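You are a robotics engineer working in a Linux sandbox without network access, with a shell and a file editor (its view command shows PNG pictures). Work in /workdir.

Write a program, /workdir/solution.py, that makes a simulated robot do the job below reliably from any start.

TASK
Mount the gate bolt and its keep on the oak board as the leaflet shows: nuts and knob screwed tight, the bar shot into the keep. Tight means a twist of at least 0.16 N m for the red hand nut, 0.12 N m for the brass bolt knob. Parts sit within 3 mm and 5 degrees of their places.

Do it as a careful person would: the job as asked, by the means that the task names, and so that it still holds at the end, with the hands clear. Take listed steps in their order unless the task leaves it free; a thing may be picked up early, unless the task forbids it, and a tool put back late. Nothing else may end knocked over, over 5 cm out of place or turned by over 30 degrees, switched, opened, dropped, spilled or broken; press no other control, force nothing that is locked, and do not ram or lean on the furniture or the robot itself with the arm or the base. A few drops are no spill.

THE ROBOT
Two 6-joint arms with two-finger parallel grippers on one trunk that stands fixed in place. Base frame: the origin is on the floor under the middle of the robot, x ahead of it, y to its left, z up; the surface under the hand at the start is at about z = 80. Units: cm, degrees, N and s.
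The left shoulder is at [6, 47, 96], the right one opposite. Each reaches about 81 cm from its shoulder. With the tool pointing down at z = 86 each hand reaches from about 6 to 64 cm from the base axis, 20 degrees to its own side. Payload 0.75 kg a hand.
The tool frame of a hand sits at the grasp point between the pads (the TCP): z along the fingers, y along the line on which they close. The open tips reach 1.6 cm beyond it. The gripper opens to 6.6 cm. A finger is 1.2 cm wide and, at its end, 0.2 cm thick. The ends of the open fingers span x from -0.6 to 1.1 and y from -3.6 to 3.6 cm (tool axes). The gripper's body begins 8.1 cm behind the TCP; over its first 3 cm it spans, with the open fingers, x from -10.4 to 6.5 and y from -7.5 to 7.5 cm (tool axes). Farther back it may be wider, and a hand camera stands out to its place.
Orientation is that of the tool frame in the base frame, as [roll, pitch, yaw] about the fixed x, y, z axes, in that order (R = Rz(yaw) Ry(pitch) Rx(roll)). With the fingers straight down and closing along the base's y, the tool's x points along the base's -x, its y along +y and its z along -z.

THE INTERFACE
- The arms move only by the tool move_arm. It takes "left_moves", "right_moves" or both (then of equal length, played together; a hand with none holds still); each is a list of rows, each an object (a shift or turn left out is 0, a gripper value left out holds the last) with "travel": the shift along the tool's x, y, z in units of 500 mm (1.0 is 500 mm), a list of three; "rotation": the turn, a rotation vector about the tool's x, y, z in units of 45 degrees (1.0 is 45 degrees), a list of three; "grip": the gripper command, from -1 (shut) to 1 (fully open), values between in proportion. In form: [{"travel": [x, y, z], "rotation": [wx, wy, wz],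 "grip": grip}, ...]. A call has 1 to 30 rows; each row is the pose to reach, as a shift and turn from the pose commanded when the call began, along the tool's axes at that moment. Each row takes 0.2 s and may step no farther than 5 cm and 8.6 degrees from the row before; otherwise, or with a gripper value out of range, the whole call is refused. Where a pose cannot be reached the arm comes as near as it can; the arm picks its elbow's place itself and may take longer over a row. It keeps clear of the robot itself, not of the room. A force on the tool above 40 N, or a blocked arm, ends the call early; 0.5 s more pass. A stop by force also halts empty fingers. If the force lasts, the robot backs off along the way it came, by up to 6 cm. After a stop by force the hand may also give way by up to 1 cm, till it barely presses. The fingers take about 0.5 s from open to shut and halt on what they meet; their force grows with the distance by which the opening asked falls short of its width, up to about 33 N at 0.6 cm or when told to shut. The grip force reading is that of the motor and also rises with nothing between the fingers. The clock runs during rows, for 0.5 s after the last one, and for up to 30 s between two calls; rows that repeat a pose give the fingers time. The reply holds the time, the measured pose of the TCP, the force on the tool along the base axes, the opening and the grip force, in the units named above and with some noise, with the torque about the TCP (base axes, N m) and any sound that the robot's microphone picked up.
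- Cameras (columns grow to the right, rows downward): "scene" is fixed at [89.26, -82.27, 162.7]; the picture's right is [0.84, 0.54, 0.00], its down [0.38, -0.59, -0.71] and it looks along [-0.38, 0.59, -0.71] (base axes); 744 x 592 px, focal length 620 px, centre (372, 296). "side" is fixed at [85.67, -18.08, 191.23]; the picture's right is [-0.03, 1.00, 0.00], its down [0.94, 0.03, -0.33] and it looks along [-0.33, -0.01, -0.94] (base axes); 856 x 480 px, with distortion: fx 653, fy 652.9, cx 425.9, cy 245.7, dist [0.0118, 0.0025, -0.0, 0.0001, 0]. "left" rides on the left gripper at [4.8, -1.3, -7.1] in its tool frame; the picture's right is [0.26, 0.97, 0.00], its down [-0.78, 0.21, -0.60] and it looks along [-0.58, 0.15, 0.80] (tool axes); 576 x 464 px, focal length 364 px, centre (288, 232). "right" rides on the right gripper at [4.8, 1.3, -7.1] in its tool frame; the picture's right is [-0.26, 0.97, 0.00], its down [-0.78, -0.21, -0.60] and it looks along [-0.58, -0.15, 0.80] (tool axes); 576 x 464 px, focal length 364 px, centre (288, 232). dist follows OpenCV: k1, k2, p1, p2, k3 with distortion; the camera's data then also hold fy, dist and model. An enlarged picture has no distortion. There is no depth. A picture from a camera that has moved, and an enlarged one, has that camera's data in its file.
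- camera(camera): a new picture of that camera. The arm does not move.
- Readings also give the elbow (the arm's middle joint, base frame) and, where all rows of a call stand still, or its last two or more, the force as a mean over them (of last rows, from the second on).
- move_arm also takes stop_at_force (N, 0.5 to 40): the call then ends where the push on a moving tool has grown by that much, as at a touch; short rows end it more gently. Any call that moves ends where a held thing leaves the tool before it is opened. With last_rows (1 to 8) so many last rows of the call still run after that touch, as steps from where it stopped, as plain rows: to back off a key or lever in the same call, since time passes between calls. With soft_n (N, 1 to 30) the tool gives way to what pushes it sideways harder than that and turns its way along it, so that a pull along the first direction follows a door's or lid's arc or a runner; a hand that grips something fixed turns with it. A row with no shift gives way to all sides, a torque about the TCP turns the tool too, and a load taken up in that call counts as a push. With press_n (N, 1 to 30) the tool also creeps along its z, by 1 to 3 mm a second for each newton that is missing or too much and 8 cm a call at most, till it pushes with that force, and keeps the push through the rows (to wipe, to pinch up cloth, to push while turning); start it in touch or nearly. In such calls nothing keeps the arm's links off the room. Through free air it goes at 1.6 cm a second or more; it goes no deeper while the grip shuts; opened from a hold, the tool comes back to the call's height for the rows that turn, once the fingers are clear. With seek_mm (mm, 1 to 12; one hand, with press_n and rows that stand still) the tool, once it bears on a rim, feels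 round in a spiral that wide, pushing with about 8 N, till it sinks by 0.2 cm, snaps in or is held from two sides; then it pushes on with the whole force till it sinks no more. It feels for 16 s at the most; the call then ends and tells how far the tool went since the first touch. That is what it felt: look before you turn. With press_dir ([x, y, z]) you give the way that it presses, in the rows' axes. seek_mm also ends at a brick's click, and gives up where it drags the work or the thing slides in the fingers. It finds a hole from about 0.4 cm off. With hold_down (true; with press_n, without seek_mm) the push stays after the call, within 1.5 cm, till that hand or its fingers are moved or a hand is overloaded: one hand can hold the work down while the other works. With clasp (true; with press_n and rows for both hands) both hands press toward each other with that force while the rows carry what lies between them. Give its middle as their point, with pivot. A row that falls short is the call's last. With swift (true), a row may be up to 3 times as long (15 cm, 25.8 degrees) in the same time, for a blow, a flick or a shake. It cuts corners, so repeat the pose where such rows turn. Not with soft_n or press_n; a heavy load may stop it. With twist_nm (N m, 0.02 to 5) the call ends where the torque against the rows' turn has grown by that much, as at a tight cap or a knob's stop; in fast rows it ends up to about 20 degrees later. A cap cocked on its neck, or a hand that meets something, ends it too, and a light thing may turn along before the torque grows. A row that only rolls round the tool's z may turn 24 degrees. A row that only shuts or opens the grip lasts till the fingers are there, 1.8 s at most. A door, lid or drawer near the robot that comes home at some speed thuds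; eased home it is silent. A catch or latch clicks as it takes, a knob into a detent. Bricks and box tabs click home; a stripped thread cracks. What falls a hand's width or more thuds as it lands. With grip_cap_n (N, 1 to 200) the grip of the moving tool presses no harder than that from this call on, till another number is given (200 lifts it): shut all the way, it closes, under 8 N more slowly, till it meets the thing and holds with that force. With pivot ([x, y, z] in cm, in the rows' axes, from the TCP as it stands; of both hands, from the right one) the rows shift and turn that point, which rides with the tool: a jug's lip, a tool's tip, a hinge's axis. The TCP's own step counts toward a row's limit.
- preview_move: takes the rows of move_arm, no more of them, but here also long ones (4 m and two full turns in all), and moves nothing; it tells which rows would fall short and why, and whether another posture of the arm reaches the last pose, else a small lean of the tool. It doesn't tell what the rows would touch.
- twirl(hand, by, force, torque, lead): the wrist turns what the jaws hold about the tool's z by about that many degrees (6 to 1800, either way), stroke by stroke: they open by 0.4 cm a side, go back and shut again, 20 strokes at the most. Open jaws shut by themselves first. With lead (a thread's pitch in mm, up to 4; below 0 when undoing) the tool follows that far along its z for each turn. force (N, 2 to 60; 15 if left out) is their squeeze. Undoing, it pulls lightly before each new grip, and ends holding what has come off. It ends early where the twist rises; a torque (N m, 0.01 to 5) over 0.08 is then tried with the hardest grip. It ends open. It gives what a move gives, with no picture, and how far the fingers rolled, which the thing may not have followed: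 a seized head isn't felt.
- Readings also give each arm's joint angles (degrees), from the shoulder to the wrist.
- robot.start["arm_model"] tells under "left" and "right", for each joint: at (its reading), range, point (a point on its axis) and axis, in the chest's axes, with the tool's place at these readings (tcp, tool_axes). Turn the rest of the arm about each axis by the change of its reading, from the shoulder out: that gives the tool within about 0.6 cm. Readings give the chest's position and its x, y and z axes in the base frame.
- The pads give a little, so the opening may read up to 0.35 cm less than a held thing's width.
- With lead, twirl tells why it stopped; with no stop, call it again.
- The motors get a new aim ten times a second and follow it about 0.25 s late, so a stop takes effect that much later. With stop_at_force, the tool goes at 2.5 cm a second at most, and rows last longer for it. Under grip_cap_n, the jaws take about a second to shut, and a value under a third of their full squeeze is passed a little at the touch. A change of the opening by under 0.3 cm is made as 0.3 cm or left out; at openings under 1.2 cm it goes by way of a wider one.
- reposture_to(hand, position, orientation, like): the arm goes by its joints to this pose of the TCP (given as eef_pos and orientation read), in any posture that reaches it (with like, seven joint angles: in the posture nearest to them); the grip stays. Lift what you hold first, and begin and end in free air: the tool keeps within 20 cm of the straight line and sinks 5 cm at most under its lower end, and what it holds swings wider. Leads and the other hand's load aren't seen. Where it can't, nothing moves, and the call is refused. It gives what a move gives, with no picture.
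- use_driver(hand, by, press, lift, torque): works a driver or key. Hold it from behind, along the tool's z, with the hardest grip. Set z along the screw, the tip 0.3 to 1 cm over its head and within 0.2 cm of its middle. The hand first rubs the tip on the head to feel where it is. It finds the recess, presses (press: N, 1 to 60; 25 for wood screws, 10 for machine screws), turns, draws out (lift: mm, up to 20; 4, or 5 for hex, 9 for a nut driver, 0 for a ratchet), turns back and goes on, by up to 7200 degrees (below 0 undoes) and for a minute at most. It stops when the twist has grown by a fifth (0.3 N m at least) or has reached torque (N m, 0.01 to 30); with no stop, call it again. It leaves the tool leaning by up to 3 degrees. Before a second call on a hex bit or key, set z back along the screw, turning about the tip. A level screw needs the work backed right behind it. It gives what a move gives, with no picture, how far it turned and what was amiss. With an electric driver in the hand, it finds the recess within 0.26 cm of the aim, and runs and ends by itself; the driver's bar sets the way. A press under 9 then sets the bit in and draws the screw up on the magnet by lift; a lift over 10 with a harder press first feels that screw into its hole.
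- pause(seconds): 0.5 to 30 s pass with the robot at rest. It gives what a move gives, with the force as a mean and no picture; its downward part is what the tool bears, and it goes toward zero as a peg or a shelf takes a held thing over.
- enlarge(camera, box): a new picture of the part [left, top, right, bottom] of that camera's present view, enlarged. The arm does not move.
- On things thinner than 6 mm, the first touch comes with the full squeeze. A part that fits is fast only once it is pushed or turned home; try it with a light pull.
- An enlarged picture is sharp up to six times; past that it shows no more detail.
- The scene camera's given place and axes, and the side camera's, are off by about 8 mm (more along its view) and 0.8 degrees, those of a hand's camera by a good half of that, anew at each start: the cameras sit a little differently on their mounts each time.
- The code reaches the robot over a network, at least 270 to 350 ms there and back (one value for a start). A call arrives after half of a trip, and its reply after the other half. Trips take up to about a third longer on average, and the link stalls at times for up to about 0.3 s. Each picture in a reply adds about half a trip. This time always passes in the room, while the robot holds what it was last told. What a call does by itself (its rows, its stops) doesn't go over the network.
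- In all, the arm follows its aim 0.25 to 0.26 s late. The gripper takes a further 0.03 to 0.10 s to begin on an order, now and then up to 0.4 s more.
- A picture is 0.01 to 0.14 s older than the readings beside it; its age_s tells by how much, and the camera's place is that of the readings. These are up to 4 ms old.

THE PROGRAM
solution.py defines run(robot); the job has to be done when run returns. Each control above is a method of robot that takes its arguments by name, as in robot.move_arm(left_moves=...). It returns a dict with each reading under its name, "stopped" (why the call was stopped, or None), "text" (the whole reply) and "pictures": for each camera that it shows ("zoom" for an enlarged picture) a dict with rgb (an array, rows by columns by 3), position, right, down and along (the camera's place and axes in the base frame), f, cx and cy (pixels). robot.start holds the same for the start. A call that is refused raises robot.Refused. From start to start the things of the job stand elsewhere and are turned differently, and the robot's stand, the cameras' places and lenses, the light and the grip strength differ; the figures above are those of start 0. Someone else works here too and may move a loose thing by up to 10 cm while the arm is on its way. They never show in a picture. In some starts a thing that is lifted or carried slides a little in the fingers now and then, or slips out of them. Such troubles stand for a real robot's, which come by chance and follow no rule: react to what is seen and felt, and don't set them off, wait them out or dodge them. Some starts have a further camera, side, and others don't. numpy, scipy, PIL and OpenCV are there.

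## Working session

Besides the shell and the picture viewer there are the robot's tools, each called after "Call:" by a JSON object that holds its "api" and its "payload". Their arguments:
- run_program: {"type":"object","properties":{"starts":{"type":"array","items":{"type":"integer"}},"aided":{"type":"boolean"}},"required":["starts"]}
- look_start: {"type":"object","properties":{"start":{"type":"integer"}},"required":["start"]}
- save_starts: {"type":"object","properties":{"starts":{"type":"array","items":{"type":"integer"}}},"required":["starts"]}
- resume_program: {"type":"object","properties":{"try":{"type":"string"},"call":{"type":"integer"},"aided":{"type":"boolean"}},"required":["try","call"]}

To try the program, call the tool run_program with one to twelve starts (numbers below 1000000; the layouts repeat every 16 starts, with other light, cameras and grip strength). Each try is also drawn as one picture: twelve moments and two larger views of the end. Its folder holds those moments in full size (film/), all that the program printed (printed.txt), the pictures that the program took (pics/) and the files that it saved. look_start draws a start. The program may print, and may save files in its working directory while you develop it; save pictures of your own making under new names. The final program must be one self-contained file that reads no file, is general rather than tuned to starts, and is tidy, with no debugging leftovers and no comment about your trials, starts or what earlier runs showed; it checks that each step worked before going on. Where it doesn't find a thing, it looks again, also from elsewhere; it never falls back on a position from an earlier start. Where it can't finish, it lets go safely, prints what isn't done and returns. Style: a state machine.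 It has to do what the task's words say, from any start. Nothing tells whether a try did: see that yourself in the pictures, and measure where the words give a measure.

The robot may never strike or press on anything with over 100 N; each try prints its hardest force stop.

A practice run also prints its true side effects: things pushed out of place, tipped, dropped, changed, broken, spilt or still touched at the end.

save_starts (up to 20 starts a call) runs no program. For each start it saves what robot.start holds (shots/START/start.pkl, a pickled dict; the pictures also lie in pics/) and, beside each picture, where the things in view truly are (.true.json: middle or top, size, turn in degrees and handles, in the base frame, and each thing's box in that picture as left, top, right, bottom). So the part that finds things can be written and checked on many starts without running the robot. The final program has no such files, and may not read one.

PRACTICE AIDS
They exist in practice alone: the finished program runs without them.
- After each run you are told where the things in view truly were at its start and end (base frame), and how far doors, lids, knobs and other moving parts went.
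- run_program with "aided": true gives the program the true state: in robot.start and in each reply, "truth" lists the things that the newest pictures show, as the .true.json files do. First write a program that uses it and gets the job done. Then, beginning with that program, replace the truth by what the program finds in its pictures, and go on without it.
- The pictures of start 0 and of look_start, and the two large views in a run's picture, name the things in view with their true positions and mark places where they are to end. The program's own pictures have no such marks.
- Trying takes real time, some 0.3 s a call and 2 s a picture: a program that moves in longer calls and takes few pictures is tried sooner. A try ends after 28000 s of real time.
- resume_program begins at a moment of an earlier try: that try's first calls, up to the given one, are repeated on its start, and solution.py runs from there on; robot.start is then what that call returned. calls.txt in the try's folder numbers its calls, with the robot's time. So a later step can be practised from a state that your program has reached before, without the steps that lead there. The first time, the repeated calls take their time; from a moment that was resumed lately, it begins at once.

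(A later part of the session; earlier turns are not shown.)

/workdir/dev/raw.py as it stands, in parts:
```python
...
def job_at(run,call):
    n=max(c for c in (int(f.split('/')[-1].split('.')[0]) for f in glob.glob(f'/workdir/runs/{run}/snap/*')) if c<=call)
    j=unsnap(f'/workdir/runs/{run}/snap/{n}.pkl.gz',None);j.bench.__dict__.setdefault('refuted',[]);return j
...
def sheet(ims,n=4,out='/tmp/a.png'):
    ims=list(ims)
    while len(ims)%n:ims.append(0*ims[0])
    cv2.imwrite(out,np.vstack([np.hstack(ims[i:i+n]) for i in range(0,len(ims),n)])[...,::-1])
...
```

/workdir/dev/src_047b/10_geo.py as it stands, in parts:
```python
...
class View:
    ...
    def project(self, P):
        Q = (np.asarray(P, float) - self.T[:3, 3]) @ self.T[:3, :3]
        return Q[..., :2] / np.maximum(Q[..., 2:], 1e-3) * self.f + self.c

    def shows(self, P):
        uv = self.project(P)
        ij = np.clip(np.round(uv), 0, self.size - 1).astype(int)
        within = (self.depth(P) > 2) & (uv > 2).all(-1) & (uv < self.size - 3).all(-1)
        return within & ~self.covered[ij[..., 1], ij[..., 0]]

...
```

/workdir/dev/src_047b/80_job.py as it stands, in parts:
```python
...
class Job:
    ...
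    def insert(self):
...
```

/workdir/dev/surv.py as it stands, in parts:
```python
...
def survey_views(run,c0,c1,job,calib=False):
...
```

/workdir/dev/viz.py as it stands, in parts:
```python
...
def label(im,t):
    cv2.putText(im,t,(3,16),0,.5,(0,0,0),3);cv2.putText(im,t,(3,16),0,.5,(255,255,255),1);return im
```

View /workdir/runs/047_start85/film.png

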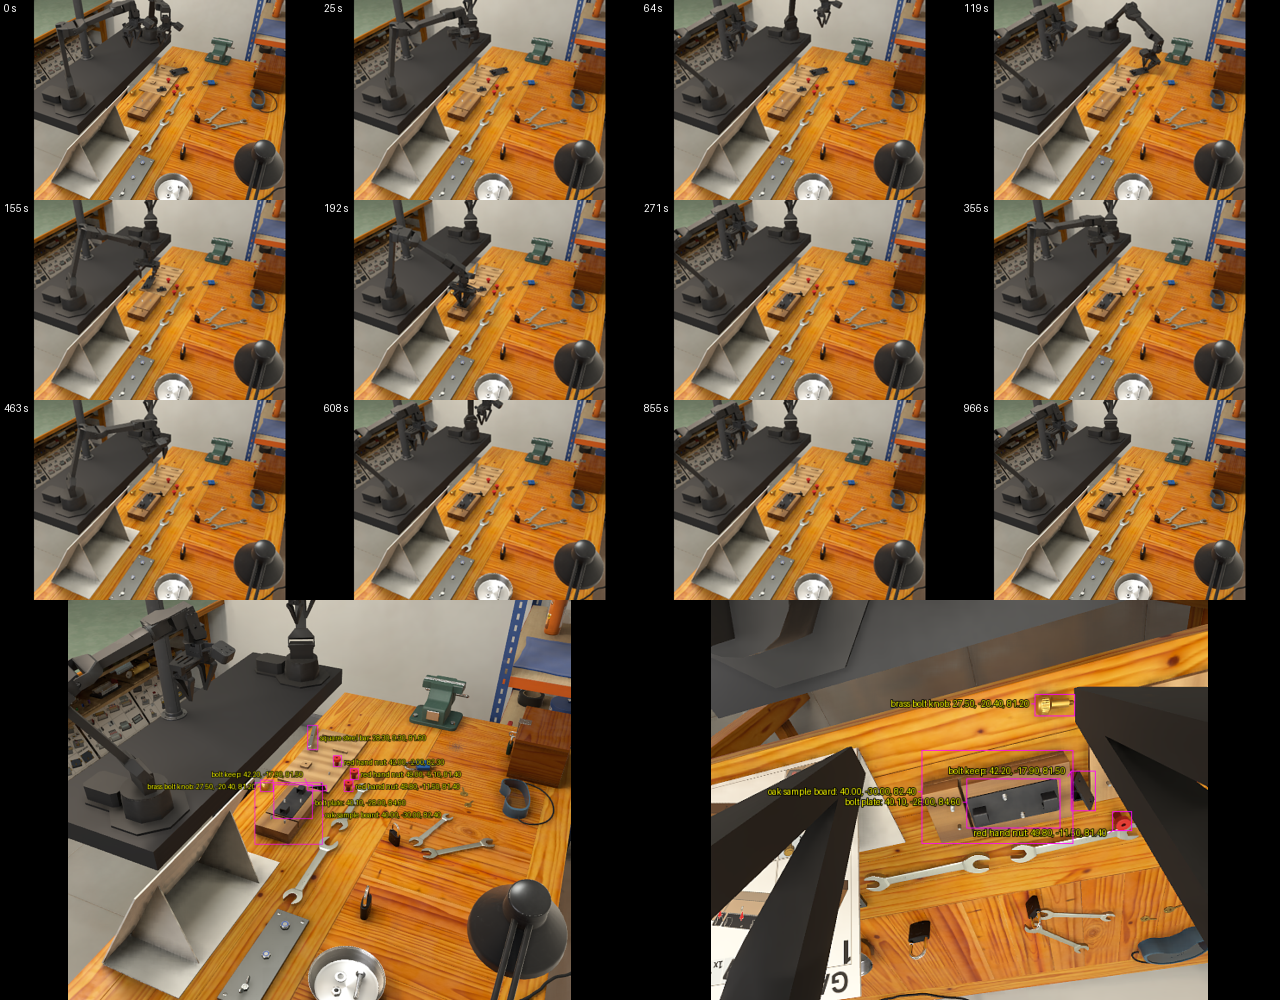

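```bash
cd /workdir; cat dev/src/50_find.py
```

```text
# ---------------------------------------------------------------- finding things

def box(lo, hi, T=np.eye(4)):
    """A box as the pose of its middle and its half sizes."""
    return T @ shift(np.add(lo, hi) / 2), np.subtract(hi, lo) / 2


def rod(radius, lo, hi):
    return box((-radius, -radius, lo), (radius, radius, hi))


BOX_CORNERS = np.array(list(itertools.product((-1, 1), repeat=3)))
ROD_CORNERS = np.array([rot(yaw * Z) @ [1.03, 0, z] for yaw in range(0, 360, 30) for z in (-1, 1)])


def corners(boxes, T=np.eye(4), signs=BOX_CORNERS):
    return np.vstack([apply(T @ middle, signs * half) for middle, half in boxes])


def fitting_boxes(half, guides):
    return [box((-half, -2.9, 0), (half, 2.9, SHEET))] + [
        box((x - 1, -GUIDE_OUT, 0), (x + 1, GUIDE_OUT, GUIDE_TOP)) for x in guides]


@dataclass(eq=False)
class Kind:
    """What a thing looks like, and how it is searched for."""
    name: str
    shape: Shape
    boxes: list
    colour: str
    rests: list  # the poses in which it may lie on a level, the usual one first
    height: float  # at which its outline is seen from above
    yaws: range
    scale: float  # of the search, in points a cm
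    sigma: tuple
    sure: float  # the share of its edges that has to be found
    weight: float = 0.0
    detailed: Shape = None  # its shape once it is known which way up it is

    def __post_init__(self):
        self.detailed = self.detailed or self.shape


ABOUT = [np.eye(4), turn(180 * Z)]
FLIP = shift(0, 0, SHEET) @ turn(180 * X)
OAK = Kind("oak board", oak_board(), [box((-10.5, -5, -OAK_TOP), (10.5, 5, 0))], "pale",
           [shift(0, 0, OAK_TOP) @ T for T in ABOUT], OAK_TOP, range(0, 180, 4), 3, (1, 1, 0.3, 0.3, 0.3, 3), 0.5)
TRAY = Kind("parts board", parts_board(),
            [box((-16.5, -8.5, -0.9), (16.5, 8.5, 0))] + [box(*stand) for stand in TRAY_STANDS], "pale",
            [shift(0, 0, 0.9) @ T for T in ABOUT], 0.9, range(0, 180, 3), 2, (1, 1, 0.01, 0.01, 0.01, 3), 0.45)
LEAFLET = Kind("leaflet", leaflet(),
               [box((-21, 0, 0), (21, 0.4, LEAFLET_PANEL), pose(LEAFLET_SLOPE, (0, -9.65, 0))),
                box((-21, -9.65, 0), (21, 9.65, 0.3))], "bright",
               [np.eye(4)], 0.2, range(-120, -59, 4), 1.5, (3, 3, 0.1, 0.2, 0.2, 4), 0.55)
PLATE = Kind("bolt plate", fitting(6.5, (-5, 5), ((-1, 2), (1, -2))), fitting_boxes(6.5, (-5, 5)), "black",
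             [shift(0, 0, 1.1), shift(0, 0, 0.2)], 1.5, range(0, 180, 6), 4, (1, 1, 1, 9, 9, 4), 0.62, 2.1)
KEEP = Kind("keep", fitting(1.5, (0,), ((0, 2), (0, -2))), fitting_boxes(1.5, (0,)), "black",
            [shift(0, 0, 0.9), shift(0, 0, 0.1)], 1.3, range(0, 180, 10), 5, (1, 1, 1, 12, 12, 6), 0.62, 0.6)
KEEP_ON_EDGE = replace(KEEP, boxes=[box((-1.5, -2.9, 0), (-0.5, 2.9, SHEET)), box((-1, -1, 0), (-0.9, 1, GUIDE_TOP))],
                       rests=[shift(-0.6, 0, z) @ turn(106 * Y) for z in (1.55, 2.45)], height=2.6,
                       yaws=range(0, 360, 10), sigma=(1, 1, 1, 6, 5, 5), sure=0.52)
BAR = Kind("bar", steel_bar(False), [box((-8.5, -0.65, -0.65), (8.5, 0.65, 0.65))], "bright",
           [shift(0, 0, 0.8), shift(0, 0, 1.9)], 1.8, range(0, 180, 3), 5, (1, 1, 1, 0.1, 6, 3), 0.62, 2.2,
           steel_bar(True))
BAR_LEANING = replace(BAR, rests=[shift(0, 0, 2.8) @ turn(tilt * Y) for tilt in (-12, 12)], height=3.4)
NUT = Kind("nut", hand_nut(), [rod(0.65, 0, 1.8), rod(1.19, 1.8, 2.8)], "red",
           [shift(0, 0, 0.4), shift(0, 0, 3.2) @ turn(180 * X)]
           + [turn(yaw * Z) @ shift(-1.7, 0, 1.0) @ turn(73 * Y) for yaw in range(0, 360, 45)],
           2.4, range(1), 5, (1, 1, 1, 5, 0.2, 0.01), 0.6)
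KNOB = Kind("knob", knob(), [rod(0.3, 0, 0.7), rod(0.55, 0.7, 3.2), rod(1.25, 3.2, 4.7)], "brass",
            [shift(-3, 0, 1.3) @ turn(90 * Y), shift(-3, 0, 0.7) @ turn(76 * Y)], 1.3, range(0, 360, 10), 6,
            (0.6, 1, 1, 6, 2, 0.01), 0.37, 0.7)
KNOB_ON_HEAD = replace(KNOB, boxes=KNOB.boxes[:2], rests=[shift(0, 0, 4.8) @ turn(180 * X)], height=4.1,
                       yaws=range(1), sigma=(1, 1, 0.4, 2, 2, 0.01))


@dataclass(eq=False)
class Thing:
    kind: Kind
    T: np.ndarray

    @property
    def corners(self):
        return corners(self.kind.boxes, self.T)

    @property
    def middle(self):
        return (self.corners.min(0) + self.corners.max(0)) / 2

    @property
    def boxes(self):
        return [(self.T @ middle, half) for middle, half in self.kind.boxes]


CLOSE_SPANS = 0.5, 0.35, 0.25, 0.16, 0.1


def edge_field(image):
    """Edges as vectors of twice their angle, so that it doesn't count which side is the brighter one."""
    g = cv2.Sobel(image, -1, 1, 0) + 1j * cv2.Sobel(image, -1, 0, 1)
    return (g * g).reshape(*image.shape[:2], -1).sum(2)


def colour_map(view, colour):
    """How well each pixel of a picture matches a named colour; light is judged against the wood in it."""
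    if not view.colours:
        R, G, B = np.moveaxis(cv2.GaussianBlur(view.rgb.astype("f4"), (0, 0), 0.7), 2, 0)
        warm, red = (R - B) / (R + B + 20), ramp((R - G) / (R + G + 20), 0.22, 0.32) * ramp(B / (G + 1), 0.6, 0.8)
        light, grey = G / np.median(np.r_[G[warm > 0.25], 150]), ramp(np.abs(warm), 0.2, 0.1)
        golden = cv2.erode(ramp(warm, 0.12, 0.22) * ramp(G / (R + 1), 0.55, 0.65), np.ones((3, 3)))
        glinting = ramp(np.sqrt(np.abs(edge_field(np.log(G + 40)))), 0.2, 0.9)
        maps = dict(black=grey * ramp(light, 1.1, 0.7), bright=grey * ramp(light, 0.55, 0.8), red=red,
                    pale=ramp(warm, 0.12, 0.18) * ramp(warm, 0.4, 0.32), brass=golden * glinting,
                    table=ramp(warm, 0.2, 0.3) * (1 - red))
        view.colours = {name: (255 * value).astype("u1") for name, value in maps.items()}
    return view.colours[colour]


def plan_view(views, colour, grid):
    """The colour and the edges of all pictures on one level grid; steep, near pictures count most."""
    total, shade, edges = np.full(grid.shape[:2], 1e-3), 0, 0
    for view in views:
        uv = np.clip(view.project(grid), -5, 5000).astype("f4")
        height = view.T[2, 3] - grid[0, 0, 2]
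        weight = (height / np.linalg.norm(grid - view.T[:3, 3], axis=2)) ** 8 * (30 / height) ** 2
        weight *= cv2.erode(view.shows(grid).astype("u1"), np.ones((3, 3)))
        field = edge_field(np.log(view.sample(uv) + 60))
        total, edges = total + weight, edges + weight * field / (np.abs(field) + 0.6)
        shade = shade + weight * cv2.remap(colour_map(view, colour), uv, None, cv2.INTER_LINEAR) / 255
    return (shade / total).astype("f4"), edges / total


def footprint(boxes, T, scale, margin=1.5):
    """The boxes at that pose as seen from above: a square mask round the origin."""
    half = int((np.linalg.norm(corners(boxes, T)[:, :2], axis=1).max() + margin) * scale)
    mask = np.zeros((2 * half + 1,) * 2, "u1")
    for part in boxes:
        outline = corners([part], T)[:, :2] * scale + half
        cv2.fillConvexPoly(mask, cv2.convexHull((16 * outline).astype("i4")), 255, cv2.LINE_AA, 4)
    return cv2.erode(mask, np.ones((2, 2))).astype("f4") / 255


def under(boxes, grid, margin):
    """Which points of a level grid lie under or over these boxes."""
    mask = np.zeros(grid.shape[:2], "u1")
    scale = 1 / (grid[0, 1, 0] - grid[0, 0, 0])
    for middle, half in boxes:
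        outline = (corners([(middle, half + margin)])[:, :2] - grid[0, 0, :2]) * scale
        cv2.fillConvexPoly(mask, cv2.convexHull((16 * outline).astype("i4")), 1, shift=4)
    return mask > 0


def likely_places(kind, views, region, level, count, taken=()):
    """Where a thing's outline best matches the view from above: poses on that level, with their scores."""
    grid = level_grid(*region, level + kind.height, kind.scale)
    shade, edges = plan_view(views, kind.colour, grid)
    scores = []
    for yaw in kind.yaws:
        body = footprint(kind.boxes, turn(yaw * Z) @ kind.rests[0], kind.scale)
        rim = cv2.dilate(body, np.ones((2 * int(max(2, kind.scale)) + 1,) * 2)) - body
        outline = edge_field(cv2.GaussianBlur(body, (0, 0), 0.6))
        outline /= np.abs(outline).sum()
        layers = (shade, body / body.sum() - 0.7 * rim / rim.sum()), (edges.real, outline.real), (
            edges.imag, outline.imag)
        scores.append(sum(cv2.filter2D(image.astype("f4"), -1, pattern, borderType=cv2.BORDER_CONSTANT)
                          for image, pattern in layers))
    score, best = np.max(scores, 0), np.argmax(scores, 0)
    if kind.shape is KEEP.shape:  # or the edges of large dark things would outdo it
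        score -= cv2.blur(shade * ~under(taken, grid, 0.5), (10 * kind.scale,) * 2, borderType=cv2.BORDER_REPLICATE)
    score[under(taken, grid, 0.1)] = -1
    places = []
    for _ in range(count):
        at = np.unravel_index(score.argmax(), score.shape)
        if score[at] > 0.3:
            places.append((pose(rot(kind.yaws[best[at]] * Z), (*grid[at][:2], level)), score[at]))
        offsets = (grid - grid[at]) @ rot(kind.yaws[best[at]] * Z)
        score[np.linalg.norm(offsets / [4 if kind.shape is BAR.shape else 2, 2, 1], axis=2) < 1] = -1
    return places


def examine(kind, T, views, shape=None):
    """Fits a thing to the pictures that show it best; its share is judged in each of them by itself."""
    P = corners(kind.boxes, T)
    worth = [view.shows(P).mean() ** 2 * view.f / np.linalg.norm(P.mean(0) - view.T[:3, 3]) ** 2 for view in views]
    sights = [(shape or kind.shape, views[i]) for i in np.argsort(worth)[::-1][:4] if worth[i] > 0.2 * max(worth)]
    T, _ = fit(sights, T, kind.sigma, np.array([1.0, 0.7, 0.5, 0.35, 0.25]) * kind.sigma[1])
    shares = [fit([sight], T, np.minimum(kind.sigma, [0.2] * 3 + [1] * 3), (0.3, 0.2))[1] for sight in sights]
    return T, np.mean(shares or [0])


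def identify(kind, poses, views):
    """The best fit from these starting poses; the first of them has the benefit of the doubt."""
    tries = [examine(kind, T, views) for T in poses]
    return tries[np.argmax([share - 0.03 * bool(i) for i, (_, share) in enumerate(tries)])]


def fit_close(kind, views, T, sigma, spans, frame=np.eye(4)):
    """Fits a part to close pictures. These may show only one end of the bar, so it is fitted from several starts
    along its length, with and without its hole, and the fit that accounts for the most edges counts."""
    def from_start(shape, x):
        A, share = fit([(shape, view) for view in views], T @ shift(x, 0, 0), sigma, spans, frame=frame)
        return (A, share), (share - 0.45) * sum(edge_points(shape, A, view)[4].sum() for view in views) - abs(x)

    starts = itertools.product((BAR.shape, BAR.detailed), 0.8 * np.arange(-3, 4)) if kind is BAR else [(kind.shape, 0)]
    return surest(itertools.starmap(from_start, starts))[0]


def recognise(kind, poses, view):
    """Finds a part in one close picture, at one of these poses or a little beside the first."""
    near = fit([(kind.shape, view)], poses[0], kind.sigma, CLOSE_SPANS[2:4])
    T, share = surest([identify(kind, poses, [view]), near])
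    if share < kind.sure:
        beside = [shift(way * axis) @ poses[0] for axis in view.T[:3, :2].T for way in (-1.2, 1.2)]
        other, its_share = identify(kind, beside, [view])
        T, share = (other, its_share) if its_share > share + 0.08 else (T, share)
    return fit_close(BAR, [view], T, BAR.sigma, CLOSE_SPANS[:4]) if kind is BAR else (T, share)


def search(kind, views, region, level, taken=(), count=3):
    """Poses in which a thing may lie in a region, each with a measure of how well the pictures bear it out."""
    found = []
    for place, score in likely_places(kind, views, region, level, count, taken):
        T, share = identify(kind, [place @ rest for rest in kind.rests], views)
        if share > kind.sure:
            found.append((T, score + share))
    return found


UNSEEN = 0.15


def hole_depth(bar, views):
    """How much darker than all round it the darkest spot on the bar's z face is; UNSEEN if no picture shows it."""
    face = np.stack([*np.meshgrid(np.linspace(-3, 3, 61), np.linspace(-0.7, 0.7, 15)), np.full((15, 61), 0.65)], -1)
    middle, ring = apply(bar, face[7, 20:41]), [np.round(5 * rot(a * Z)[0, :2]).astype(int) for a in range(0, 360, 45)]
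    dips, weights = [UNSEEN], [1.0]
    for view in views:
        to_eye = view.T[:3, 3] - middle[10]
        size = unit(to_eye) @ bar[:3, 2] * view.f / np.linalg.norm(to_eye)
        if size > 3 and view.shows(middle).all():
            P = apply(fit([(BAR.shape, view)], bar, (0.01, 0.3, 0.3, 0.1, 1, 1), (0.4, 0.25))[0], face)
            light = cv2.blur(view.sample(view.project(P))[..., 1], (2, 2)) + 10
            rim = np.min([np.roll(light, step, (0, 1)) for step in ring], 0)
            dips.append(((1 - light / rim) * view.shows(P))[5:10, 5:-5].max())
            weights.append(min(size, 12) ** 2 / 9)
    return np.average(dips, weights=weights)


def hole_up(bar, views):
    """The bar's pose, rolled so that its z comes out of the face with the hole."""
    return max((bar @ turn(90 * quarter * X) for quarter in range(4)), key=lambda T: hole_depth(T, views))


class Bench:
    """What is known about the things on the table."""

    def __init__(self):
        self.oak = self.tray = self.leaflet = None
        self.loose, self.mounted = [], {}  # mounted: name -> Thing with its pose on the oak board
        self.home = None  # the oak board's first pose
        self.refuted = []  # parts as they seemed to lie where a close look then showed none
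        self.grid = level_grid((14, -50), (70, 54), TABLE, 2)
        self.table, self.front = np.zeros(self.grid.shape[:2], bool), 14.0

    def on_oak(self, name):
        return Thing(self.mounted[name].kind, self.oak.T @ self.mounted[name].T)

    def misplacement(self):
        """How badly the oak board stands: away from its first pose, and close up to other things."""
        away = difference(self.oak.T, self.home)
        others = [part for thing in (self.tray, self.leaflet, *self.loose) if thing for part in thing.boxes]
        close = under(self.oak.boxes, self.grid, 0.5) & under(others, self.grid, 0)
        return np.linalg.norm(away[:2]) + abs(away[5]) / 7 + min(2.0, 0.1 * close.sum())

    def things(self, but=None):
        """All things but one, which may also be given by its name on the oak board."""
        free = [thing for thing in (self.oak, self.tray, self.leaflet, *self.loose) if thing and thing is not but]
        return free + [self.on_oak(name) for name in self.mounted if name != but]

    def boxes(self, but=None):
        return [part for thing in self.things(but) for part in thing.boxes]

    def ground(self, but=None):
        """For each point of the grid, how high over the table a part would rest; where none may, far higher."""
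        height = np.where(self.table | under([] if but is None else but.boxes, self.grid, 1.5), 0, 9).astype("f4")
        if self.tray:
            height[under(self.tray.boxes[:1], self.grid, 1.0)] = 0
            height[under(self.tray.boxes[:1], self.grid, 0.0)] = 0.9
            height[under(self.tray.boxes[1:], self.grid, 0.1)] = 1.75
        for thing in self.things(but):
            if thing is not self.tray:
                height[under(thing.boxes, self.grid, 1.3)] = 9
        height[self.grid[..., 0] < self.front + 2] = 9
        return height

    def clutter(self):
        """Boxes round what else stands on the table, of which nothing is known but that it isn't wood."""
        strange = ~self.table & ~under(self.boxes(), self.grid, 2.5) & (self.grid[..., 0] > self.front + 2)
        outlines, _ = cv2.findContours(strange.astype("u1"), cv2.RETR_EXTERNAL, cv2.CHAIN_APPROX_SIMPLE)
        rectangles = [cv2.minAreaRect(outline) for outline in outlines if cv2.contourArea(outline) > 12]
        return [(pose(rot(yaw * Z), self.grid[0, 0] + [x / 2, y / 2, 0]), np.array([a / 4, b / 4, 3.5]))
                for (x, y), (a, b), yaw in rectangles]

    def assembly(self, but=None, marks=None):
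        """The shape of the oak board with what is mounted on it; one part may be left in only to hide the rest."""
        parts = {name: (thing.kind.detailed, thing.T) for name, thing in self.mounted.items()}
        screens = [parts.pop(but)] if but in parts else []
        return Group([(OAK.shape, np.eye(4)), *parts.values()], screens, marks)

    def fit_part(self, name, kind, T, views, sigma, spans):
        """Fits a part that the oak board and the other parts on it partly hide."""
        screens = [(shape, inv(T) @ self.oak.T @ place) for shape, place in self.assembly(name).members]
        return fit([(Group([(kind.detailed, np.eye(4))], screens), view) for view in views], T, sigma, spans)

    def refit(self, name, views, sigma, spans):
        """Measures anew where on the oak board a mounted part is; returns the share of its edges that were found."""
        part = self.mounted[name]
        T, share = surest(self.fit_part(name, part.kind, self.oak.T @ part.T, views, sigma, rounds)
                          for rounds in (spans, spans[-2:]))
        if part.kind is KNOB and share < 0.55:  # it may have slid along with the bar
            starts = (self.oak.T @ shift(x, 0, 0) @ part.T for x in np.linspace(-2, 2, 9))
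            slid = surest(self.fit_part(name, KNOB, start, views, sigma, spans) for start in starts)
            T, share = slid if slid[1] > max(0.5, share) else (T, share)
        if share > 0.8 * part.kind.sure:
            part.T = inv(self.oak.T) @ T
        return share

    def survey(self, views, wanted):
        """Finds the boards, the leaflet and the loose parts of the wanted kinds; returns what it missed."""
        wood = plan_view(views, "table", self.grid)[0] > 0.6
        self.front = self.grid[0, np.argmax(wood[40:-40].mean(0) > 0.5), 0]
        self.table = cv2.morphologyEx(wood.astype("u1"), cv2.MORPH_CLOSE, np.ones((2, 2))) > 0
        region = (self.front - 3, -50), (70, 54)
        T = self.find_oak(views, region)
        if T is None:
            return [OAK]
        self.oak, self.home = Thing(OAK, T), T if self.home is None else self.home
        T, _ = surest(search(TRAY, views, region, TABLE))
        self.tray = self.tray if T is None else Thing(TRAY, T)
        T, _ = surest(search(LEAFLET, views, ((self.front - 1, -90), (75, 90)), TABLE, count=4))
        self.leaflet = self.leaflet if T is None else Thing(LEAFLET, T)
        earlier, self.loose, missed = self.loose, [], []
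        for kind in wanted:
            thing = self.find(kind, views, region, [thing.T for thing in earlier if thing.kind is kind is not NUT])
            if thing:
                self.loose.append(thing)
            else:
                missed.append(kind)
        return missed

    def find_oak(self, views, region):
        """The oak board's pose: by its own outline, by the plate on it, or where it was last seen."""
        poses = [place @ rest for place, _ in likely_places(OAK, views, region, TABLE, 3) for rest in OAK.rests]
        if PLATE.name in self.mounted:
            poses += [place @ spin @ shift(-PLATE_X, 0, 0) for spin in ABOUT
                      for place, _ in likely_places(PLATE, views, region, TABLE + OAK_TOP, 1)]
        finds = [examine(OAK, T, views, self.assembly()) for T in poses]
        if self.oak:
            T, share = examine(OAK, self.oak.T, views, self.assembly())
            finds.append((T, share + 0.12 * (np.linalg.norm(difference(T, self.oak.T)[:2]) < 1)))
        T, share = surest(finds)
        return T if share > OAK.sure else None

    def find(self, kind, views, region, last_seen):
        """A loose part that is not yet known: on the table, on the oak board, or where it was last seen."""
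        known = [thing for thing in self.things() if thing.kind not in (OAK, TRAY, LEAFLET)]
        taken = [part for thing in known if thing.kind.colour == kind.colour for part in thing.boxes]
        beside = [box((0, -99, 0), (self.front, 99, 1)), *self.oak.boxes, *(self.leaflet.boxes if self.leaflet else [])]
        near = self.oak.corners[:, :2]
        searches = [(kind, region, TABLE, taken + beside),
                    (kind, (near.min(0) - 4, near.max(0) + 4), TABLE + OAK_TOP, taken)]
        fallen = [KEEP_ON_EDGE] * (kind is KEEP)
        fallen += [replace(kind, rests=[shift(0, 0, GUIDE_TOP) @ FLIP], sure=0.7)] * (kind in (PLATE, KEEP))
        searches += [(looks, *where) for looks in fallen for _, *where in searches]
        searches += [(KNOB_ON_HEAD, region, TABLE, beside)] * (kind is KNOB)
        searches += [(BAR_LEANING, (near.min(0) - 11, near.max(0) + 11), TABLE, beside)] * (kind is BAR)
        found = []
        for looks, *where in searches:
            for T, merit in search(looks, views, *where, {NUT: 2, BAR: 8}.get(kind, 4)):
                errors = [np.linalg.norm(T[:2, 3] - thing.T[:2, 3]) for thing in self.refuted if thing.kind is kind]
                found.append((T, merit - 0.15 * np.sum(np.less(errors, 2))))
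            if surest(found)[1] > (1.05 if kind is KNOB else 0):
                break
        if not found:
            found = [(T, share) for T, share in (examine(kind, T, views) for T in last_seen) if share > 0.9 * kind.sure]
        T, _ = surest(found)
        return None if T is None else Thing(kind, hole_up(T, views) if kind is BAR else levelled(kind, T))

    def rested(self, kind, T, view):
        """A loose part's pose. Pictures tell little of how far away the shiny knob is, so it is moved along the
        line of sight until its head lies on the table or on the parts board."""
        if kind is KNOB:
            head, lowest = apply(T, 3.9 * Z), corners([rod(1.2, 3.5, 4.5)], T, ROD_CORNERS)[:, 2].min()
            low, high = (max([TABLE] + [middle[2, 3] + half[2] for middle, half in self.tray.boxes
                                        if (np.abs(apply(inv(middle), head)) < half + margin)[:2].all()])
                         for margin in (-0.7, 0.7)) if self.tray else (TABLE, TABLE + 2)
            rise, sight = np.clip(lowest, low - 0.2, high + 0.5) - lowest, head - view.T[:3, 3]
            T = shift(sight * rise / sight[2]) @ T if abs(rise) < 1.2 else T
        return levelled(kind, T)
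```

```bash
cd /workdir; cat dev/raw.py dev/surv.py dev/pics.py; cat dev/src/60_plan.py
```

```text
import sys;sys.path.insert(0,'/workdir/dev')
import glob,json,functools
from dev import *
@functools.cache
def files(run):
    d='/workdir/runs/'+run
    calls=[int(l.split()[0]) for l in open(d+'/calls.txt') if l.split() and l.split()[-1] in('camera','enlarge')]
    fs=sorted((f for f in glob.glob(d+'/pics/*.png') if not f.split('/')[-1].startswith('000')),key=lambda f:int(f.split('/')[-1].split('_')[0]))
    return dict(zip(calls[::-1],fs[::-1]))
def job_at(run,call):
    n=max(c for c in (int(f.split('/')[-1].split('.')[0]) for f in glob.glob(f'/workdir/runs/{run}/snap/*')) if c<=call)
    j=unsnap(f'/workdir/runs/{run}/snap/{n}.pkl.gz',None);j.bench.__dict__.setdefault('refuted',[]);return j
def raw(run,call,job=None,width=None):
    """the view at that call, with its pose as the program had it"""
    f=files(run)[call];p=json.load(open(f[:-4]+'.json'));p['rgb']=cv2.imread(f)[...,::-1].copy();v=View(p)
    job=job or job_at(run,call)
    for l in open(f'/workdir/runs/{run}/moves.txt'):
        if int(l.split()[0])<call:
            job.hands.arms[l.split()[2]=='l'].width=float(l.split(' w')[1].split()[0])
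    best=None
    for a in job.hands.arms:
        T=v.given@inv(a.given_mount);q=a.chain.solve(T,-5)
        if q is not None and (best is None or abs(q[0]-45)<best[0]):best=(abs(q[0]-45),a,a.chain.polished(T,q))
    if best is None:return v
    return v
def pose_view(v,a):
    T=v.given@inv(a.given_mount);a.read=a.chain.polished(T,a.chain.solve(T,-5))
    v.T,v.arm,v.read,v.width=a.T@a.mount,a,a.read,a.width;a.mask_fingers(v);return v
def sheet(ims,n=4,out='/tmp/a.png'):
    ims=list(ims)
    while len(ims)%n:ims.append(0*ims[0])
    cv2.imwrite(out,np.vstack([np.hstack(ims[i:i+n]) for i in range(0,len(ims),n)])[...,::-1])
G.f=open('/tmp/trace.txt','w');G.fits=None
import sys;sys.path.insert(0,'/workdir/dev')
from raw import *
def survey_views(run,c0,c1,job,calib=False):
    views=[]
    for c,f in sorted(files(run).items()):
        if c0<=c<=c1 and f.endswith(('_left.png','_right.png')):
            p=json.load(open(f[:-4]+'.json'));p['rgb']=cv2.imread(f)[...,::-1].copy();v=View(p)
            a=job.hands.arms[f.endswith('_left.png')];a.width=6.6;pose_view(v,a)
            if views and np.linalg.norm(views[-1].T[:3,3]-v.T[:3,3])<.5:views.pop()
            views.append(v)
    return views
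import sys;sys.path.insert(0,'/workdir/dev')
from raw import *
run=sys.argv[1];F=files(run);calls=sorted(F)
sel=[int(a) for a in sys.argv[2:]]
ims=[]
for c in sel:
    c=min(calls,key=lambda k:abs(k-c));im=cv2.imread(F[c])[...,::-1]
    im=cv2.resize(im,(480,386));ims.append(label(im.copy(),f'{c} {F[c].split("/")[-1]}'))
sheet(ims,3 if len(ims)<10 else 4)


# ---------------------------------------------------------------- grips, and the leaflet's steps

MOUNT, GIVE, CARRY = "mount", "give", "carry"


@dataclass(eq=False)
class Grip:
    T: np.ndarray  # the tool's pose in the part's frame
    width: float
    opening: float
    use: str  # to mount the part, to give it to the other hand, or only to carry it elsewhere
    cost: float


def grips(use, tips, approach, closing, width, opening, cost=0.0, leans=(0, 10, 20, 28, 36), slant=0):
    """Grips with the fingertips at a point, leaning either way about the line on which they close.
    With a slant they meet the part's faces askew, and tip it as they shut."""
    R = np.stack([np.cross(closing, approach), closing, approach], 1)
    return [Grip(pose(R, tips) @ shift(0, 0, -0.3 * np.sin(np.radians(abs(lean))) - width * abs(slant) / 120)
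                 @ turn(askew * X) @ turn(lean * Y) @ shift(-PAD), width, opening, use, cost + (lean / 20) ** 2)
            for lean in sorted({sign * lean for lean in leans for sign in (-1, 1)}) for askew in {-slant, slant}]


FAR = 0, 10, 20, 28, 36, 45
REAR_GRIPS = grips(MOUNT, (-4.7, 0, 0.6), -Z, Y, 1.94, 3.6, 0.3)
GRIPS = {
    PLATE: REAR_GRIPS + grips(MOUNT, (0, 0, -0.1), -Z, Y, 5.8, 6.6, 1.2, (0, 10, 20))
    + [grip for x in (-1.5, 1.5) for grip in grips(GIVE, (x, 0, 0.7), Z, Y, 5.8, 6.6, 0, FAR)]
    + [grip for x in (-4.7, 4.7) for use, slant in ((GIVE, 0), (CARRY, 12))
       for grip in grips(use, (x, 0, 0.6), -Z, Y, 1.94, 3.8, 0.4 + slant / 6, FAR, slant)]
    + [grip for x in (-5, 5) for grip in grips(CARRY, (x, 0, 1.0), -Z, X, 2.0, 3.8, 6, FAR[2:], 8)],
    KEEP: grips(MOUNT, (0, 0, 1.1), -Z, Y, 1.94, 3.8) + grips(CARRY, (0, 0, 0.8), -Z, Y, 1.94, 3.8, 1.5, FAR, 12)
    + grips(CARRY, (0, 0, -0.05), -Z, X, 3.0, 4.6, 2.0) + grips(CARRY, (0, 0, 1.0), -Z, X, 2.0, 3.8, 6, FAR[2:], 8)
    + grips(MOUNT, (0, 0, -0.2), -Z, Y, 5.8, 6.6, 12, (0, 10, 20))
    + grips(GIVE, (0, 0, 0.8), Z, X, 3.0, 4.8, 0, FAR) + grips(GIVE, (0, 0, 0.8), Z, Y, 5.8, 6.6, 2, FAR)
    + [grip for closing in (Z, -Z) for grip in grips(GIVE, (0.4, 0, 1.0), X, closing, 2.0, 3.8, 0, FAR)]
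    + [grip for closing in (Y, -Y)
       for grip in grips(GIVE, (0.4, 0, 1.3), rot(15 * Y)[:, 0], closing, 1.94, 3.6, 1, (0, 10))],
    NUT: grips(MOUNT, (0, 0, 2.1), -Z, Y, 2.38, 4.0, leans=(0,))
    + grips(CARRY, (0, 0, 1.9), -Z, Y, 2.38, 4.0, 0.3, FAR[1:])
    + grips(GIVE, (0.4, 0, 0.7), X, Y, 1.3, 3.0, 0, FAR) + grips(GIVE, (0, 0, 1.0), Z, Y, 1.3, 3.0, 0, FAR),
    KNOB: grips(MOUNT, (0, 0, 3.45), -Z, Y, 2.5, 4.1, leans=(7,))[:1]  # leaning so that the camera sees the shank
    + grips(GIVE, (0.4, 0, 1.7), X, Y, 1.1, 3.0, 0, FAR) + grips(GIVE, (0, 0, 2.0), Z, Y, 1.1, 3.0, 1.0),
    BAR: grips(MOUNT, (-1.2, 0, -0.3), -Z, Y, 1.3, 3.2)
    + [grip for x in (-2.2, 2.2) for approach, closing in ((Y, Z), (-Y, Z), (Z, Y))
       for grip in grips(GIVE, x * X + 0.35 * approach, approach, closing, 1.3, 3.2, leans=(0, 14, 28))]
    + [grip for x in (-4, 0, 4) for approach, closing in ((Y, Z), (-Y, Z), (Z, Y), (-Z, Y))
       for opening, cost, leans, slant in ((3.4, 2 + abs(x) / 2, (0, 20, 34), 12), (2.3, 12, (0, 44), 19))
       for grip in grips(CARRY, x * X + 0.35 * approach, approach, closing, 1.3, opening, cost, leans, slant)],
}
SCREWING = {NUT: GRIPS[NUT][0], KNOB: grips(MOUNT, (0, 0, 3.45), -Z, Y, 2.5, 4.1, leans=(0,))[0]}
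BAR_ENDS = grips(CARRY, (-7.6, 0, -0.25), -Z, Y, 1.3, 3.2, leans=(0, 10, 20, 28))
BAR_NUDGES = grips(CARRY, (-9.7, 0, -0.3), -Z, Y, 0.0, 0.0, leans=(0, 10, 20, 28))
ROUND = NUT, KNOB


def as_offered(kind):
    """A round part that is seen end on shows little of its tilt, which the hand that offers it knows better."""
    return replace(kind, sigma=(1, 1, 1, 0.4, 0.4, 0.01)) if kind in ROUND else kind


def spins(kind):
    """The turns that leave a part looking the same."""
    return [turn(a * Z) for a in range(0, 360, 20)] if kind in ROUND else ABOUT


def levelled(kind, T):
    """A round part's pose, put quite upright if it nearly is, or else with its y level."""
    axis = T[:3, 2]
    if kind not in ROUND:
        return T
    if abs(axis[2]) > 0.97:
        about = shift(0, 0, 2.3)
        return pose(swing(axis, Z * np.sign(axis[2])) @ T[:3, :3], apply(T, about[:3, 3])) @ inv(about)
    y = unit(np.cross(Z, axis))
    T = pose(np.stack([np.cross(y, axis), y, axis], 1), T[:3, 3])
    return shift(0, 0, max(0.0, TABLE - 0.3 - corners(kind.boxes, T)[:, 2].min())) @ T


def alike(kind, T, known):
    """Of the poses in which a part looks as it does at T, the one nearest to a known pose."""
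    if kind in ROUND:
        return pose(swing(known[:3, 2], T[:3, 2]) @ known[:3, :3], T[:3, 3])
    return max((T @ spin for spin in ABOUT), key=lambda A: A[:3, 0] @ known[:3, 0])


def gripped(kind, T):
    """A part's pose in the tool's frame once the fingers have squared and centred it."""
    if kind in ROUND:
        R = swing(T[:3, 2], unit(T[:3, 2] * [1, 0, 1]))
    else:
        axis = max(T[:3, :3].T, key=lambda a: abs(a[1]))
        R = swing(axis, Y * np.sign(axis[1]))
    T = shift(PAD) @ pose(R) @ shift(-PAD) @ T
    return shift(0, -Thing(kind, T).middle[1], 0) @ T


@dataclass(eq=False)
class Step:
    name: str
    kind: Kind
    place: np.ndarray  # on the oak board
    entry: float = 0.0  # how high over its place the part first meets the studs, or the hole
    thread: float = 0.0  # how much of that is screwed
    torque: float = 0.0

    @property
    def way(self):
        """The poses on the oak board through which the hand takes the part without letting go."""
        if self.kind is BAR:
            return [shift(x, 0, BAR_Z) for x in (BAR_START, BAR_BALANCED)]
        return [self.place @ shift(0, 0, self.thread)]


BAR_X, BAR_Z, BAR_START, BAR_BALANCED, REAR_GUIDE, PITCH = 0.0, 0.95, -17.25, -9.45, PLATE_X - 6, 0.1
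GATES = np.array([REAR_GUIDE, PLATE_X + 4, KEEP_X - 1]) - 8.5  # where the bar's middle is as its nose meets a guide
BAR_HELD = GATES[0] + 2.1  # from here on the rear guide holds the bar by itself
NUT_STEPS = [Step(f"nut {i + 1}", NUT, shift(*xy, SHEET), 0.9, 0.7, 0.28) for i, xy in enumerate(STUDS)]
STEPS = [Step("bolt plate", PLATE, shift(PLATE_X, 0, 0), STUD_TOP), Step("keep", KEEP, shift(KEEP_X, 0, 0), STUD_TOP),
         *NUT_STEPS, Step("bar", BAR, shift(BAR_X, 0, BAR_Z)),
         Step("knob", KNOB, shift(BAR_X, 0, BAR_Z - 0.05), 0.72, 0.62, 0.22)]


def bar_at_rest(x):
    """The bar's pose in the guides with its middle at x. While that is behind the plate, its tail hangs down."""
    edge = PLATE_X - 6.5
    return shift(edge, 0, BAR_Z) @ turn(-3.3 * (x < edge) * Y) @ shift(x - edge, 0, 0)


# ---------------------------------------------------------------- planning

HOVER = 6.0
FINE = tuple(np.r_[0:3:0.2, 3:6:0.6])


class Room:
    """The table, the robot's stand, boxes on the table and, as balls, the other arm."""

    def __init__(self, boxes, balls=None):
        boxes = [box((-200, -200, 0), (200, 200, TABLE)), box((-50, -60, 0), (18.8, 60, 83.5)), *boxes]
        self.inverse = np.array([inv(middle)[:3] for middle, _ in boxes])
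        self.half, self.balls = np.array([half for _, half in boxes]), balls

    def gaps(self, balls):
        d = np.abs(self.inverse @ np.c_[balls[:, :3], np.ones(len(balls))].T) - self.half[..., None]
        d = np.linalg.norm(np.maximum(d, 0), axis=1) + np.minimum(d.max(1), 0)
        gaps = d.min(0) - balls[:, 3]
        return gaps if self.balls is None else np.minimum(gaps, apart(balls, self.balls))


def leeway(gaps, balls, T):
    """The least share of the gap that a hand at T should keep; the fingertips may all but touch."""
    back = (apply(T, PAD) - balls[:, :3]) @ T[:3, 2]
    slack = np.maximum(0.5 - 0.2 * back, 0)
    return ((gaps + slack) / (np.clip(0.2 + 0.16 * back, 0.2, 2.5) + slack)).min()


def crowding(share):
    return 12 * max(0.0, 1 - share) ** 2 if share > 0.1 else np.inf


def stretch(arm, T):
    """What it costs in reach to have the tool at a pose, or at each of many."""
    wrist = T[..., :3, :3] @ arm.chain.wrist + T[..., :3, 3]
    spare = arm.chain.length - np.linalg.norm(wrist - arm.chain.shoulder, axis=-1)
    return np.where(spare > 0.7, (np.maximum(8 - spare, 0) / 3) ** 2, np.inf)


def strain(arm, T, opening, room, back=HOVER):
    """What it costs to work with the tool at a pose, coming from behind it and going off upwards."""
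    cost = stretch(arm, T)
    joints = [arm.chain.solve(A, margin) if np.isfinite(cost) else None
              for A, margin in ((T, 7), (T @ shift(0, 0, -back), 3), (shift(0, 0, back / 2) @ T, 3))]
    if any(q is None for q in joints) or np.ptp(joints, axis=0).max() > 45:
        return np.inf
    balls = [arm.bulk(q, opening) for q in joints[:2]]
    share = min(leeway(room.gaps(b), b, T) for b in balls)
    return cost + crowding(share) + (joints[0][5] / 170) ** 4 + 3 * (1 - ramp(joints[0][4], 20, 45))


def cheapest(bounds, exact, limit=150):
    """The least of exact(i), a cost with what goes with it; bounds[i] is known not to exceed that cost."""
    best = np.inf, None
    for i in np.argsort(bounds)[:limit]:
        if bounds[i] >= best[0] - 0.05:
            break
        best = min(best, exact(i), key=lambda found: found[0])
    return best


def from_over(T):
    """Whether a tool pose suits a thing that lies on the table."""
    return T[2, 2] < -0.62 and abs(T[2, 1]) < 0.36


@dataclass(eq=False)
class Pick:
    arm: Arm
    thing: Thing
    spin: np.ndarray
    grip: Grip
    cost: float = 0.0
    spot: np.ndarray = None  # where the part is to be set down again, if it can't go on in this grip

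    @property
    def T(self):
        return self.spin @ self.grip.T


class Planner:
    """Chooses how the part for one step gets into a hand that can mount it."""

    RELAY, HANDOVER = 4.0, 8.0

    def __init__(self, bench, arms, step):
        self.bench, self.arms, self.step, self.kind = bench, arms, step, step.kind
        self.room = Room(bench.boxes(step.name))
        self.onward = functools.cache(self.onward)

    def mounting(self, arm, G, opening):
        """The cost of mounting a part that is held with the tool at G in its frame, and the part's spin."""
        costs = [np.mean([strain(arm, self.bench.oak.T @ T @ spin @ G, opening, self.room, 4.0) for T in self.step.way])
                 for spin in spins(self.kind)[:1 if self.kind is BAR else None]]
        lean = angle(G[:3, 2], -Z) / (20 if self.kind is BAR else 13)
        return 1.5 * min(costs) + lean ** 2, spins(self.kind)[np.argmin(costs)]

    def farthest(self, arm, G, opening, x):
        """How far on the oak board a hand at G in the bar's frame can take the bar's middle from x."""
        for x in np.arange(x, BAR_X + 0.2, 0.1):
            T = self.bench.oak.T @ shift(x + 0.1, 0, BAR_Z) @ G
            q, balls = arm.chain.solve(T), placed(T, hand_balls(opening, arm.sign, FINE))
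            if q is None or self.room.gaps(balls[balls[:, 2] > T[2, 3] - 0.8]).min() < 0.2:
                break
        return min(x, BAR_X)

    def pushing(self, options, x):
        """The best of these grips, and the arm for it, to move the bar on from x."""
        def cost(arm, grip):
            end = self.farthest(arm, grip.T, grip.width, x)
            way = [self.bench.oak.T @ shift(at, 0, BAR_Z) @ grip.T for at in (x, max(x, end - 0.6))]
            useless = np.inf if end < min(x + 1, BAR_X) else 0
            return useless + grip.cost + BAR_X - end + sum(strain(arm, T, grip.opening, self.room, 4.0) for T in way)

        picks = [Pick(arm, None, np.eye(4), grip, cost(arm, grip)) for arm in self.arms for grip in options]
        return min((pick for pick in picks if np.isfinite(pick.cost)), key=lambda pick: pick.cost, default=None)

    def arc(self, arm, grip):
        """The longest run of spins, in degrees from first to last, through which a hand can screw the part."""
        def roll(spin):
            T = self.bench.oak.T @ self.step.place @ turn(spin * Z) @ grip.T
            q = arm.chain.solve(T, 7)
            balls = None if q is None else arm.bulk(q, grip.opening)
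            return q[5] if q is not None and leeway(self.room.gaps(balls), balls, T) > 0.35 else np.nan

        rolls = [roll(-5 * i) for i in range(72)]
        goes_on = np.diff(rolls + rolls) > 0
        runs = [list(run) for free, run in itertools.groupby(range(len(goes_on)), goes_on.__getitem__) if free]
        run = max(runs, key=len, default=[0])
        return -5 * run[0], -5 * (run[-1] + 1)

    def screwing(self):
        """What it costs if a hand can hardly reach the part's thread, or has little room to turn there."""
        grip = SCREWING.get(self.kind)
        return min(8 * ramp(self.mounting(arm, grip.T, grip.opening)[0], 4, 9)
                   + 8 * ramp(np.subtract(*self.arc(arm, grip)), 200, 30) for arm in self.arms) if grip else 0.0

    def hauling(self, goal):
        """The best hold on the mounted plate for drawing the oak board to a pose, or None."""
        picks = [Pick(arm, None, np.eye(4), grip, grip.cost + stretch(arm, goal @ self.step.place @ grip.T), goal)
                 for arm in self.arms for grip in REAR_GRIPS]
        return self.best_of(picks, self.bench.oak.T @ self.step.place, self.room)[1]

    def meeting(self, giver, G, opening):
        """The cost of handing a part over, with the part's pose for that and the taker's spin and grip."""
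        taker, = (arm for arm in self.arms if arm is not giver)
        giving, takes = placed(G, hand_balls(opening, giver.sign, FINE)), []
        for spin, grip in itertools.product(spins(self.kind), GRIPS[self.kind]):
            if grip.use == MOUNT:
                balls = placed(spin @ grip.T, hand_balls(grip.opening, taker.sign, FINE))
                cost = crowding(leeway(apart(balls, giving) - 0.5, balls, spin @ grip.T))
                if self.kind is BAR and apply(G, PAD)[0] * apply(spin @ grip.T, PAD)[0] > 0:
                    cost += 25  # on the same half of the bar the fingers would be in each other's way
                if np.isfinite(cost):
                    takes.append(Pick(taker, None, spin, grip, cost + grip.cost + self.onward(taker, grip)))
        if not takes:
            return np.inf, None
        x = max(self.bench.front + 8, 34)
        hands = np.array([shift(x, y, TABLE + 11) @ turn(bearing * Z) @ turn(-giver.sign * lean * X)
                          @ pointing_down((0, 0, 0), roll) for y in (-4, 4) for bearing in (-25, 0, 25)
                          for lean in (25, 35, 45, 55, 65, 75) for roll in range(0, 360, 15)])
        parts = hands @ inv(G)
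        taking = parts[:, None] @ np.array([take.T for take in takes])
        extra = 3 * (1 + hands[:, None, 2, 2]) ** 2 + 3 * (1 + taking[..., 2, 2]) ** 2 + [t.cost for t in takes]

        def exact(index):
            i, j = np.unravel_index(index, extra.shape)
            cost = strain(giver, hands[i], opening, self.room)
            cost += strain(taker, taking[i, j], takes[j].grip.opening, self.room) if np.isfinite(cost) else 0
            return cost + extra[i, j], (parts[i], takes[j])

        return cheapest((extra + stretch(giver, hands)[:, None] + stretch(taker, taking)).ravel(), exact)

    def onward(self, arm, grip):
        """The cost of all that follows once that arm has the part in that grip."""
        if grip.use == MOUNT:
            return self.mounting(arm, grip.T, grip.opening)[0]
        return self.HANDOVER + self.meeting(arm, grip.T, grip.opening)[0] if grip.use == GIVE else np.inf

    def picks(self, thing):
        """All ways of taking a part as it lies, wherever that may be."""
        lying = self.kind in ROUND and abs(thing.T[2, 2]) < 0.97
        turns = [(turn(a * Z), abs(a) / 10) for a in (0, -18, 18)] if lying else [(T, 0) for T in spins(self.kind)]
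        return [Pick(arm, thing, spin, grip, grip.cost + cost) for spin, cost in turns for grip in GRIPS[self.kind]
                if from_over(thing.T @ spin @ grip.T) for arm in self.arms]

    def best_of(self, picks, T, room):
        """The cheapest of these picks on a part at the pose T."""
        def exact(i):
            return picks[i].cost + strain(picks[i].arm, T @ picks[i].T, picks[i].grip.opening, room), picks[i]

        return cheapest([pick.cost + stretch(pick.arm, T @ pick.T) for pick in picks], exact, 40)

    def spots(self, thing):
        """Poses in which a part can be set down much as it lies, each with a cost for uneven ground."""
        T, bench = thing.T, self.bench
        up = max((sign * axis for axis in T[:3, :3].T for sign in (-1, 1)), key=lambda axis: axis[2])
        R = T[:3, :3] if self.kind in ROUND else swing(up, Z) @ T[:3, :3]
        P = corners(self.kind.boxes, pose(R))
        rest = pose(R, -np.r_[(P.min(0) + P.max(0))[:2] / 2, P[:, 2].min()])
        ground, poses, costs = bench.ground(thing), [], []
        firm = np.minimum(ground, 0.9)  # the stands on the parts board are too small to bear anything steadily
        for yaw in range(0, 360, 20):
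            outline = footprint(self.kind.boxes, turn(yaw * Z) @ rest, 2) > 0.1
            wider = cv2.dilate(outline.astype("u1"), np.ones((3, 3)))
            high, low = cv2.dilate(ground, wider), cv2.erode(firm, wider)
            if self.kind in (PLATE, BAR):
                xy = (np.indices(outline.shape).T - len(outline) // 2) @ (rot(yaw * Z) @ R)[:2, :2]
                quarters = [outline & (a * xy[..., 0] > 1.5) & (b * xy[..., 1] > (1.5 if self.kind is PLATE else -9))
                            for a in (-1, 1) for b in (-1, 1)]
                low = np.min([cv2.dilate(firm, quarter.astype("u1")) for quarter in quarters], 0)
            free = (high < 4) & (high - low < (1.0 if self.kind in (PLATE, BAR) else 0.1))
            free[1::2] = free[:, 1::2] = False
            places = np.tile(turn(yaw * Z) @ rest, (free.sum(), 1, 1))
            places[:, :3, 3] += bench.grid[free] + high[free, None] * Z
            poses.append(places)
            costs.append(4 * (high - low)[free] + 2 * ramp(bench.front - bench.grid[free, 0], -10, -3))
        return np.concatenate(poses), np.concatenate(costs), Thing(self.kind, rest)

    def relay(self, thing, firsts, room, onward=True):
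        """The cheapest of these picks together with a spot for the part, from which it can go on if that is asked."""
        poses, costs, resting = self.spots(thing)
        costs = costs + 0.02 * np.linalg.norm(poses[:, :3, 3] - thing.T[:3, 3], axis=1)
        legs = [firsts, self.with_onward(self.picks(resting))] if onward else [firsts]
        bounds = costs + sum(np.min([p.cost + stretch(p.arm, poses @ p.T) for p in picks] or np.inf, 0)
                             for picks in legs)

        def exact(i):
            found = [self.best_of(picks, poses[i], room) for picks in legs]
            return costs[i] + sum(cost for cost, _ in found), found[0][1] and replace(found[0][1], spot=poses[i])

        return cheapest(bounds, exact)

    def with_onward(self, picks):
        picks = [replace(pick, cost=pick.cost + self.onward(pick.arm, pick.grip)) for pick in picks]
        return [pick for pick in picks if np.isfinite(pick.cost)]

    def fetch(self, things):
        """The best pick among these parts, or None."""
        best, options = (np.inf, None), []
        for thing in things:
            room = Room(self.bench.boxes(thing))
            picks = [replace(p, cost=p.cost + strain(p.arm, thing.T @ p.T, p.grip.opening, room))
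                     for p in self.picks(thing)]
            picks = sorted((pick for pick in picks if np.isfinite(pick.cost)), key=lambda pick: pick.cost)
            best = min([best] + [(pick.cost, pick) for pick in self.with_onward(picks)], key=lambda f: f[0])
            options += [(thing, picks[:30], room)] if picks else []
        for thing, picks, room in options:
            if picks[0].cost + self.RELAY < best[0]:
                cost, pick = self.relay(thing, picks, room)
                best = min(best, (cost + self.RELAY, pick), key=lambda f: f[0])
        return best[1] and replace(best[1], cost=best[0])
```

```bash
cd /workdir; cat > /tmp/crop.py <<'E'
import sys;sys.path.insert(0,'/workdir/dev')
from surv import *
run='047_start85'
job=job_at(run,161)
views=survey_views(run,119,161,job)+survey_views(run,165,205,job)
p=np.array([42.6,-18.4,81.5])
ims=[]
for v in views:
    uv=v.project(p[None])[0]
    d=np.linalg.norm(v.T[:3,3]-p)
    if v.shows(p[None])[0]:
        r=int(v.f*6/d)
        M=np.array([[150/r,0,150-uv[0]*150/r],[0,150/r,150-uv[1]*150/r]])
        im=cv2.warpAffine(v.rgb,M,(300,300),flags=cv2.INTER_CUBIC)
        im=(255*(im/255.)**.6).astype('u1')
        ims.append(label(im,f'{np.round(v.T[:3,3]).astype(int)}'))
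print(len(views),len(ims))
sheet(ims[:16],4)
E
python /tmp/crop.py
```

```text
36 13
```

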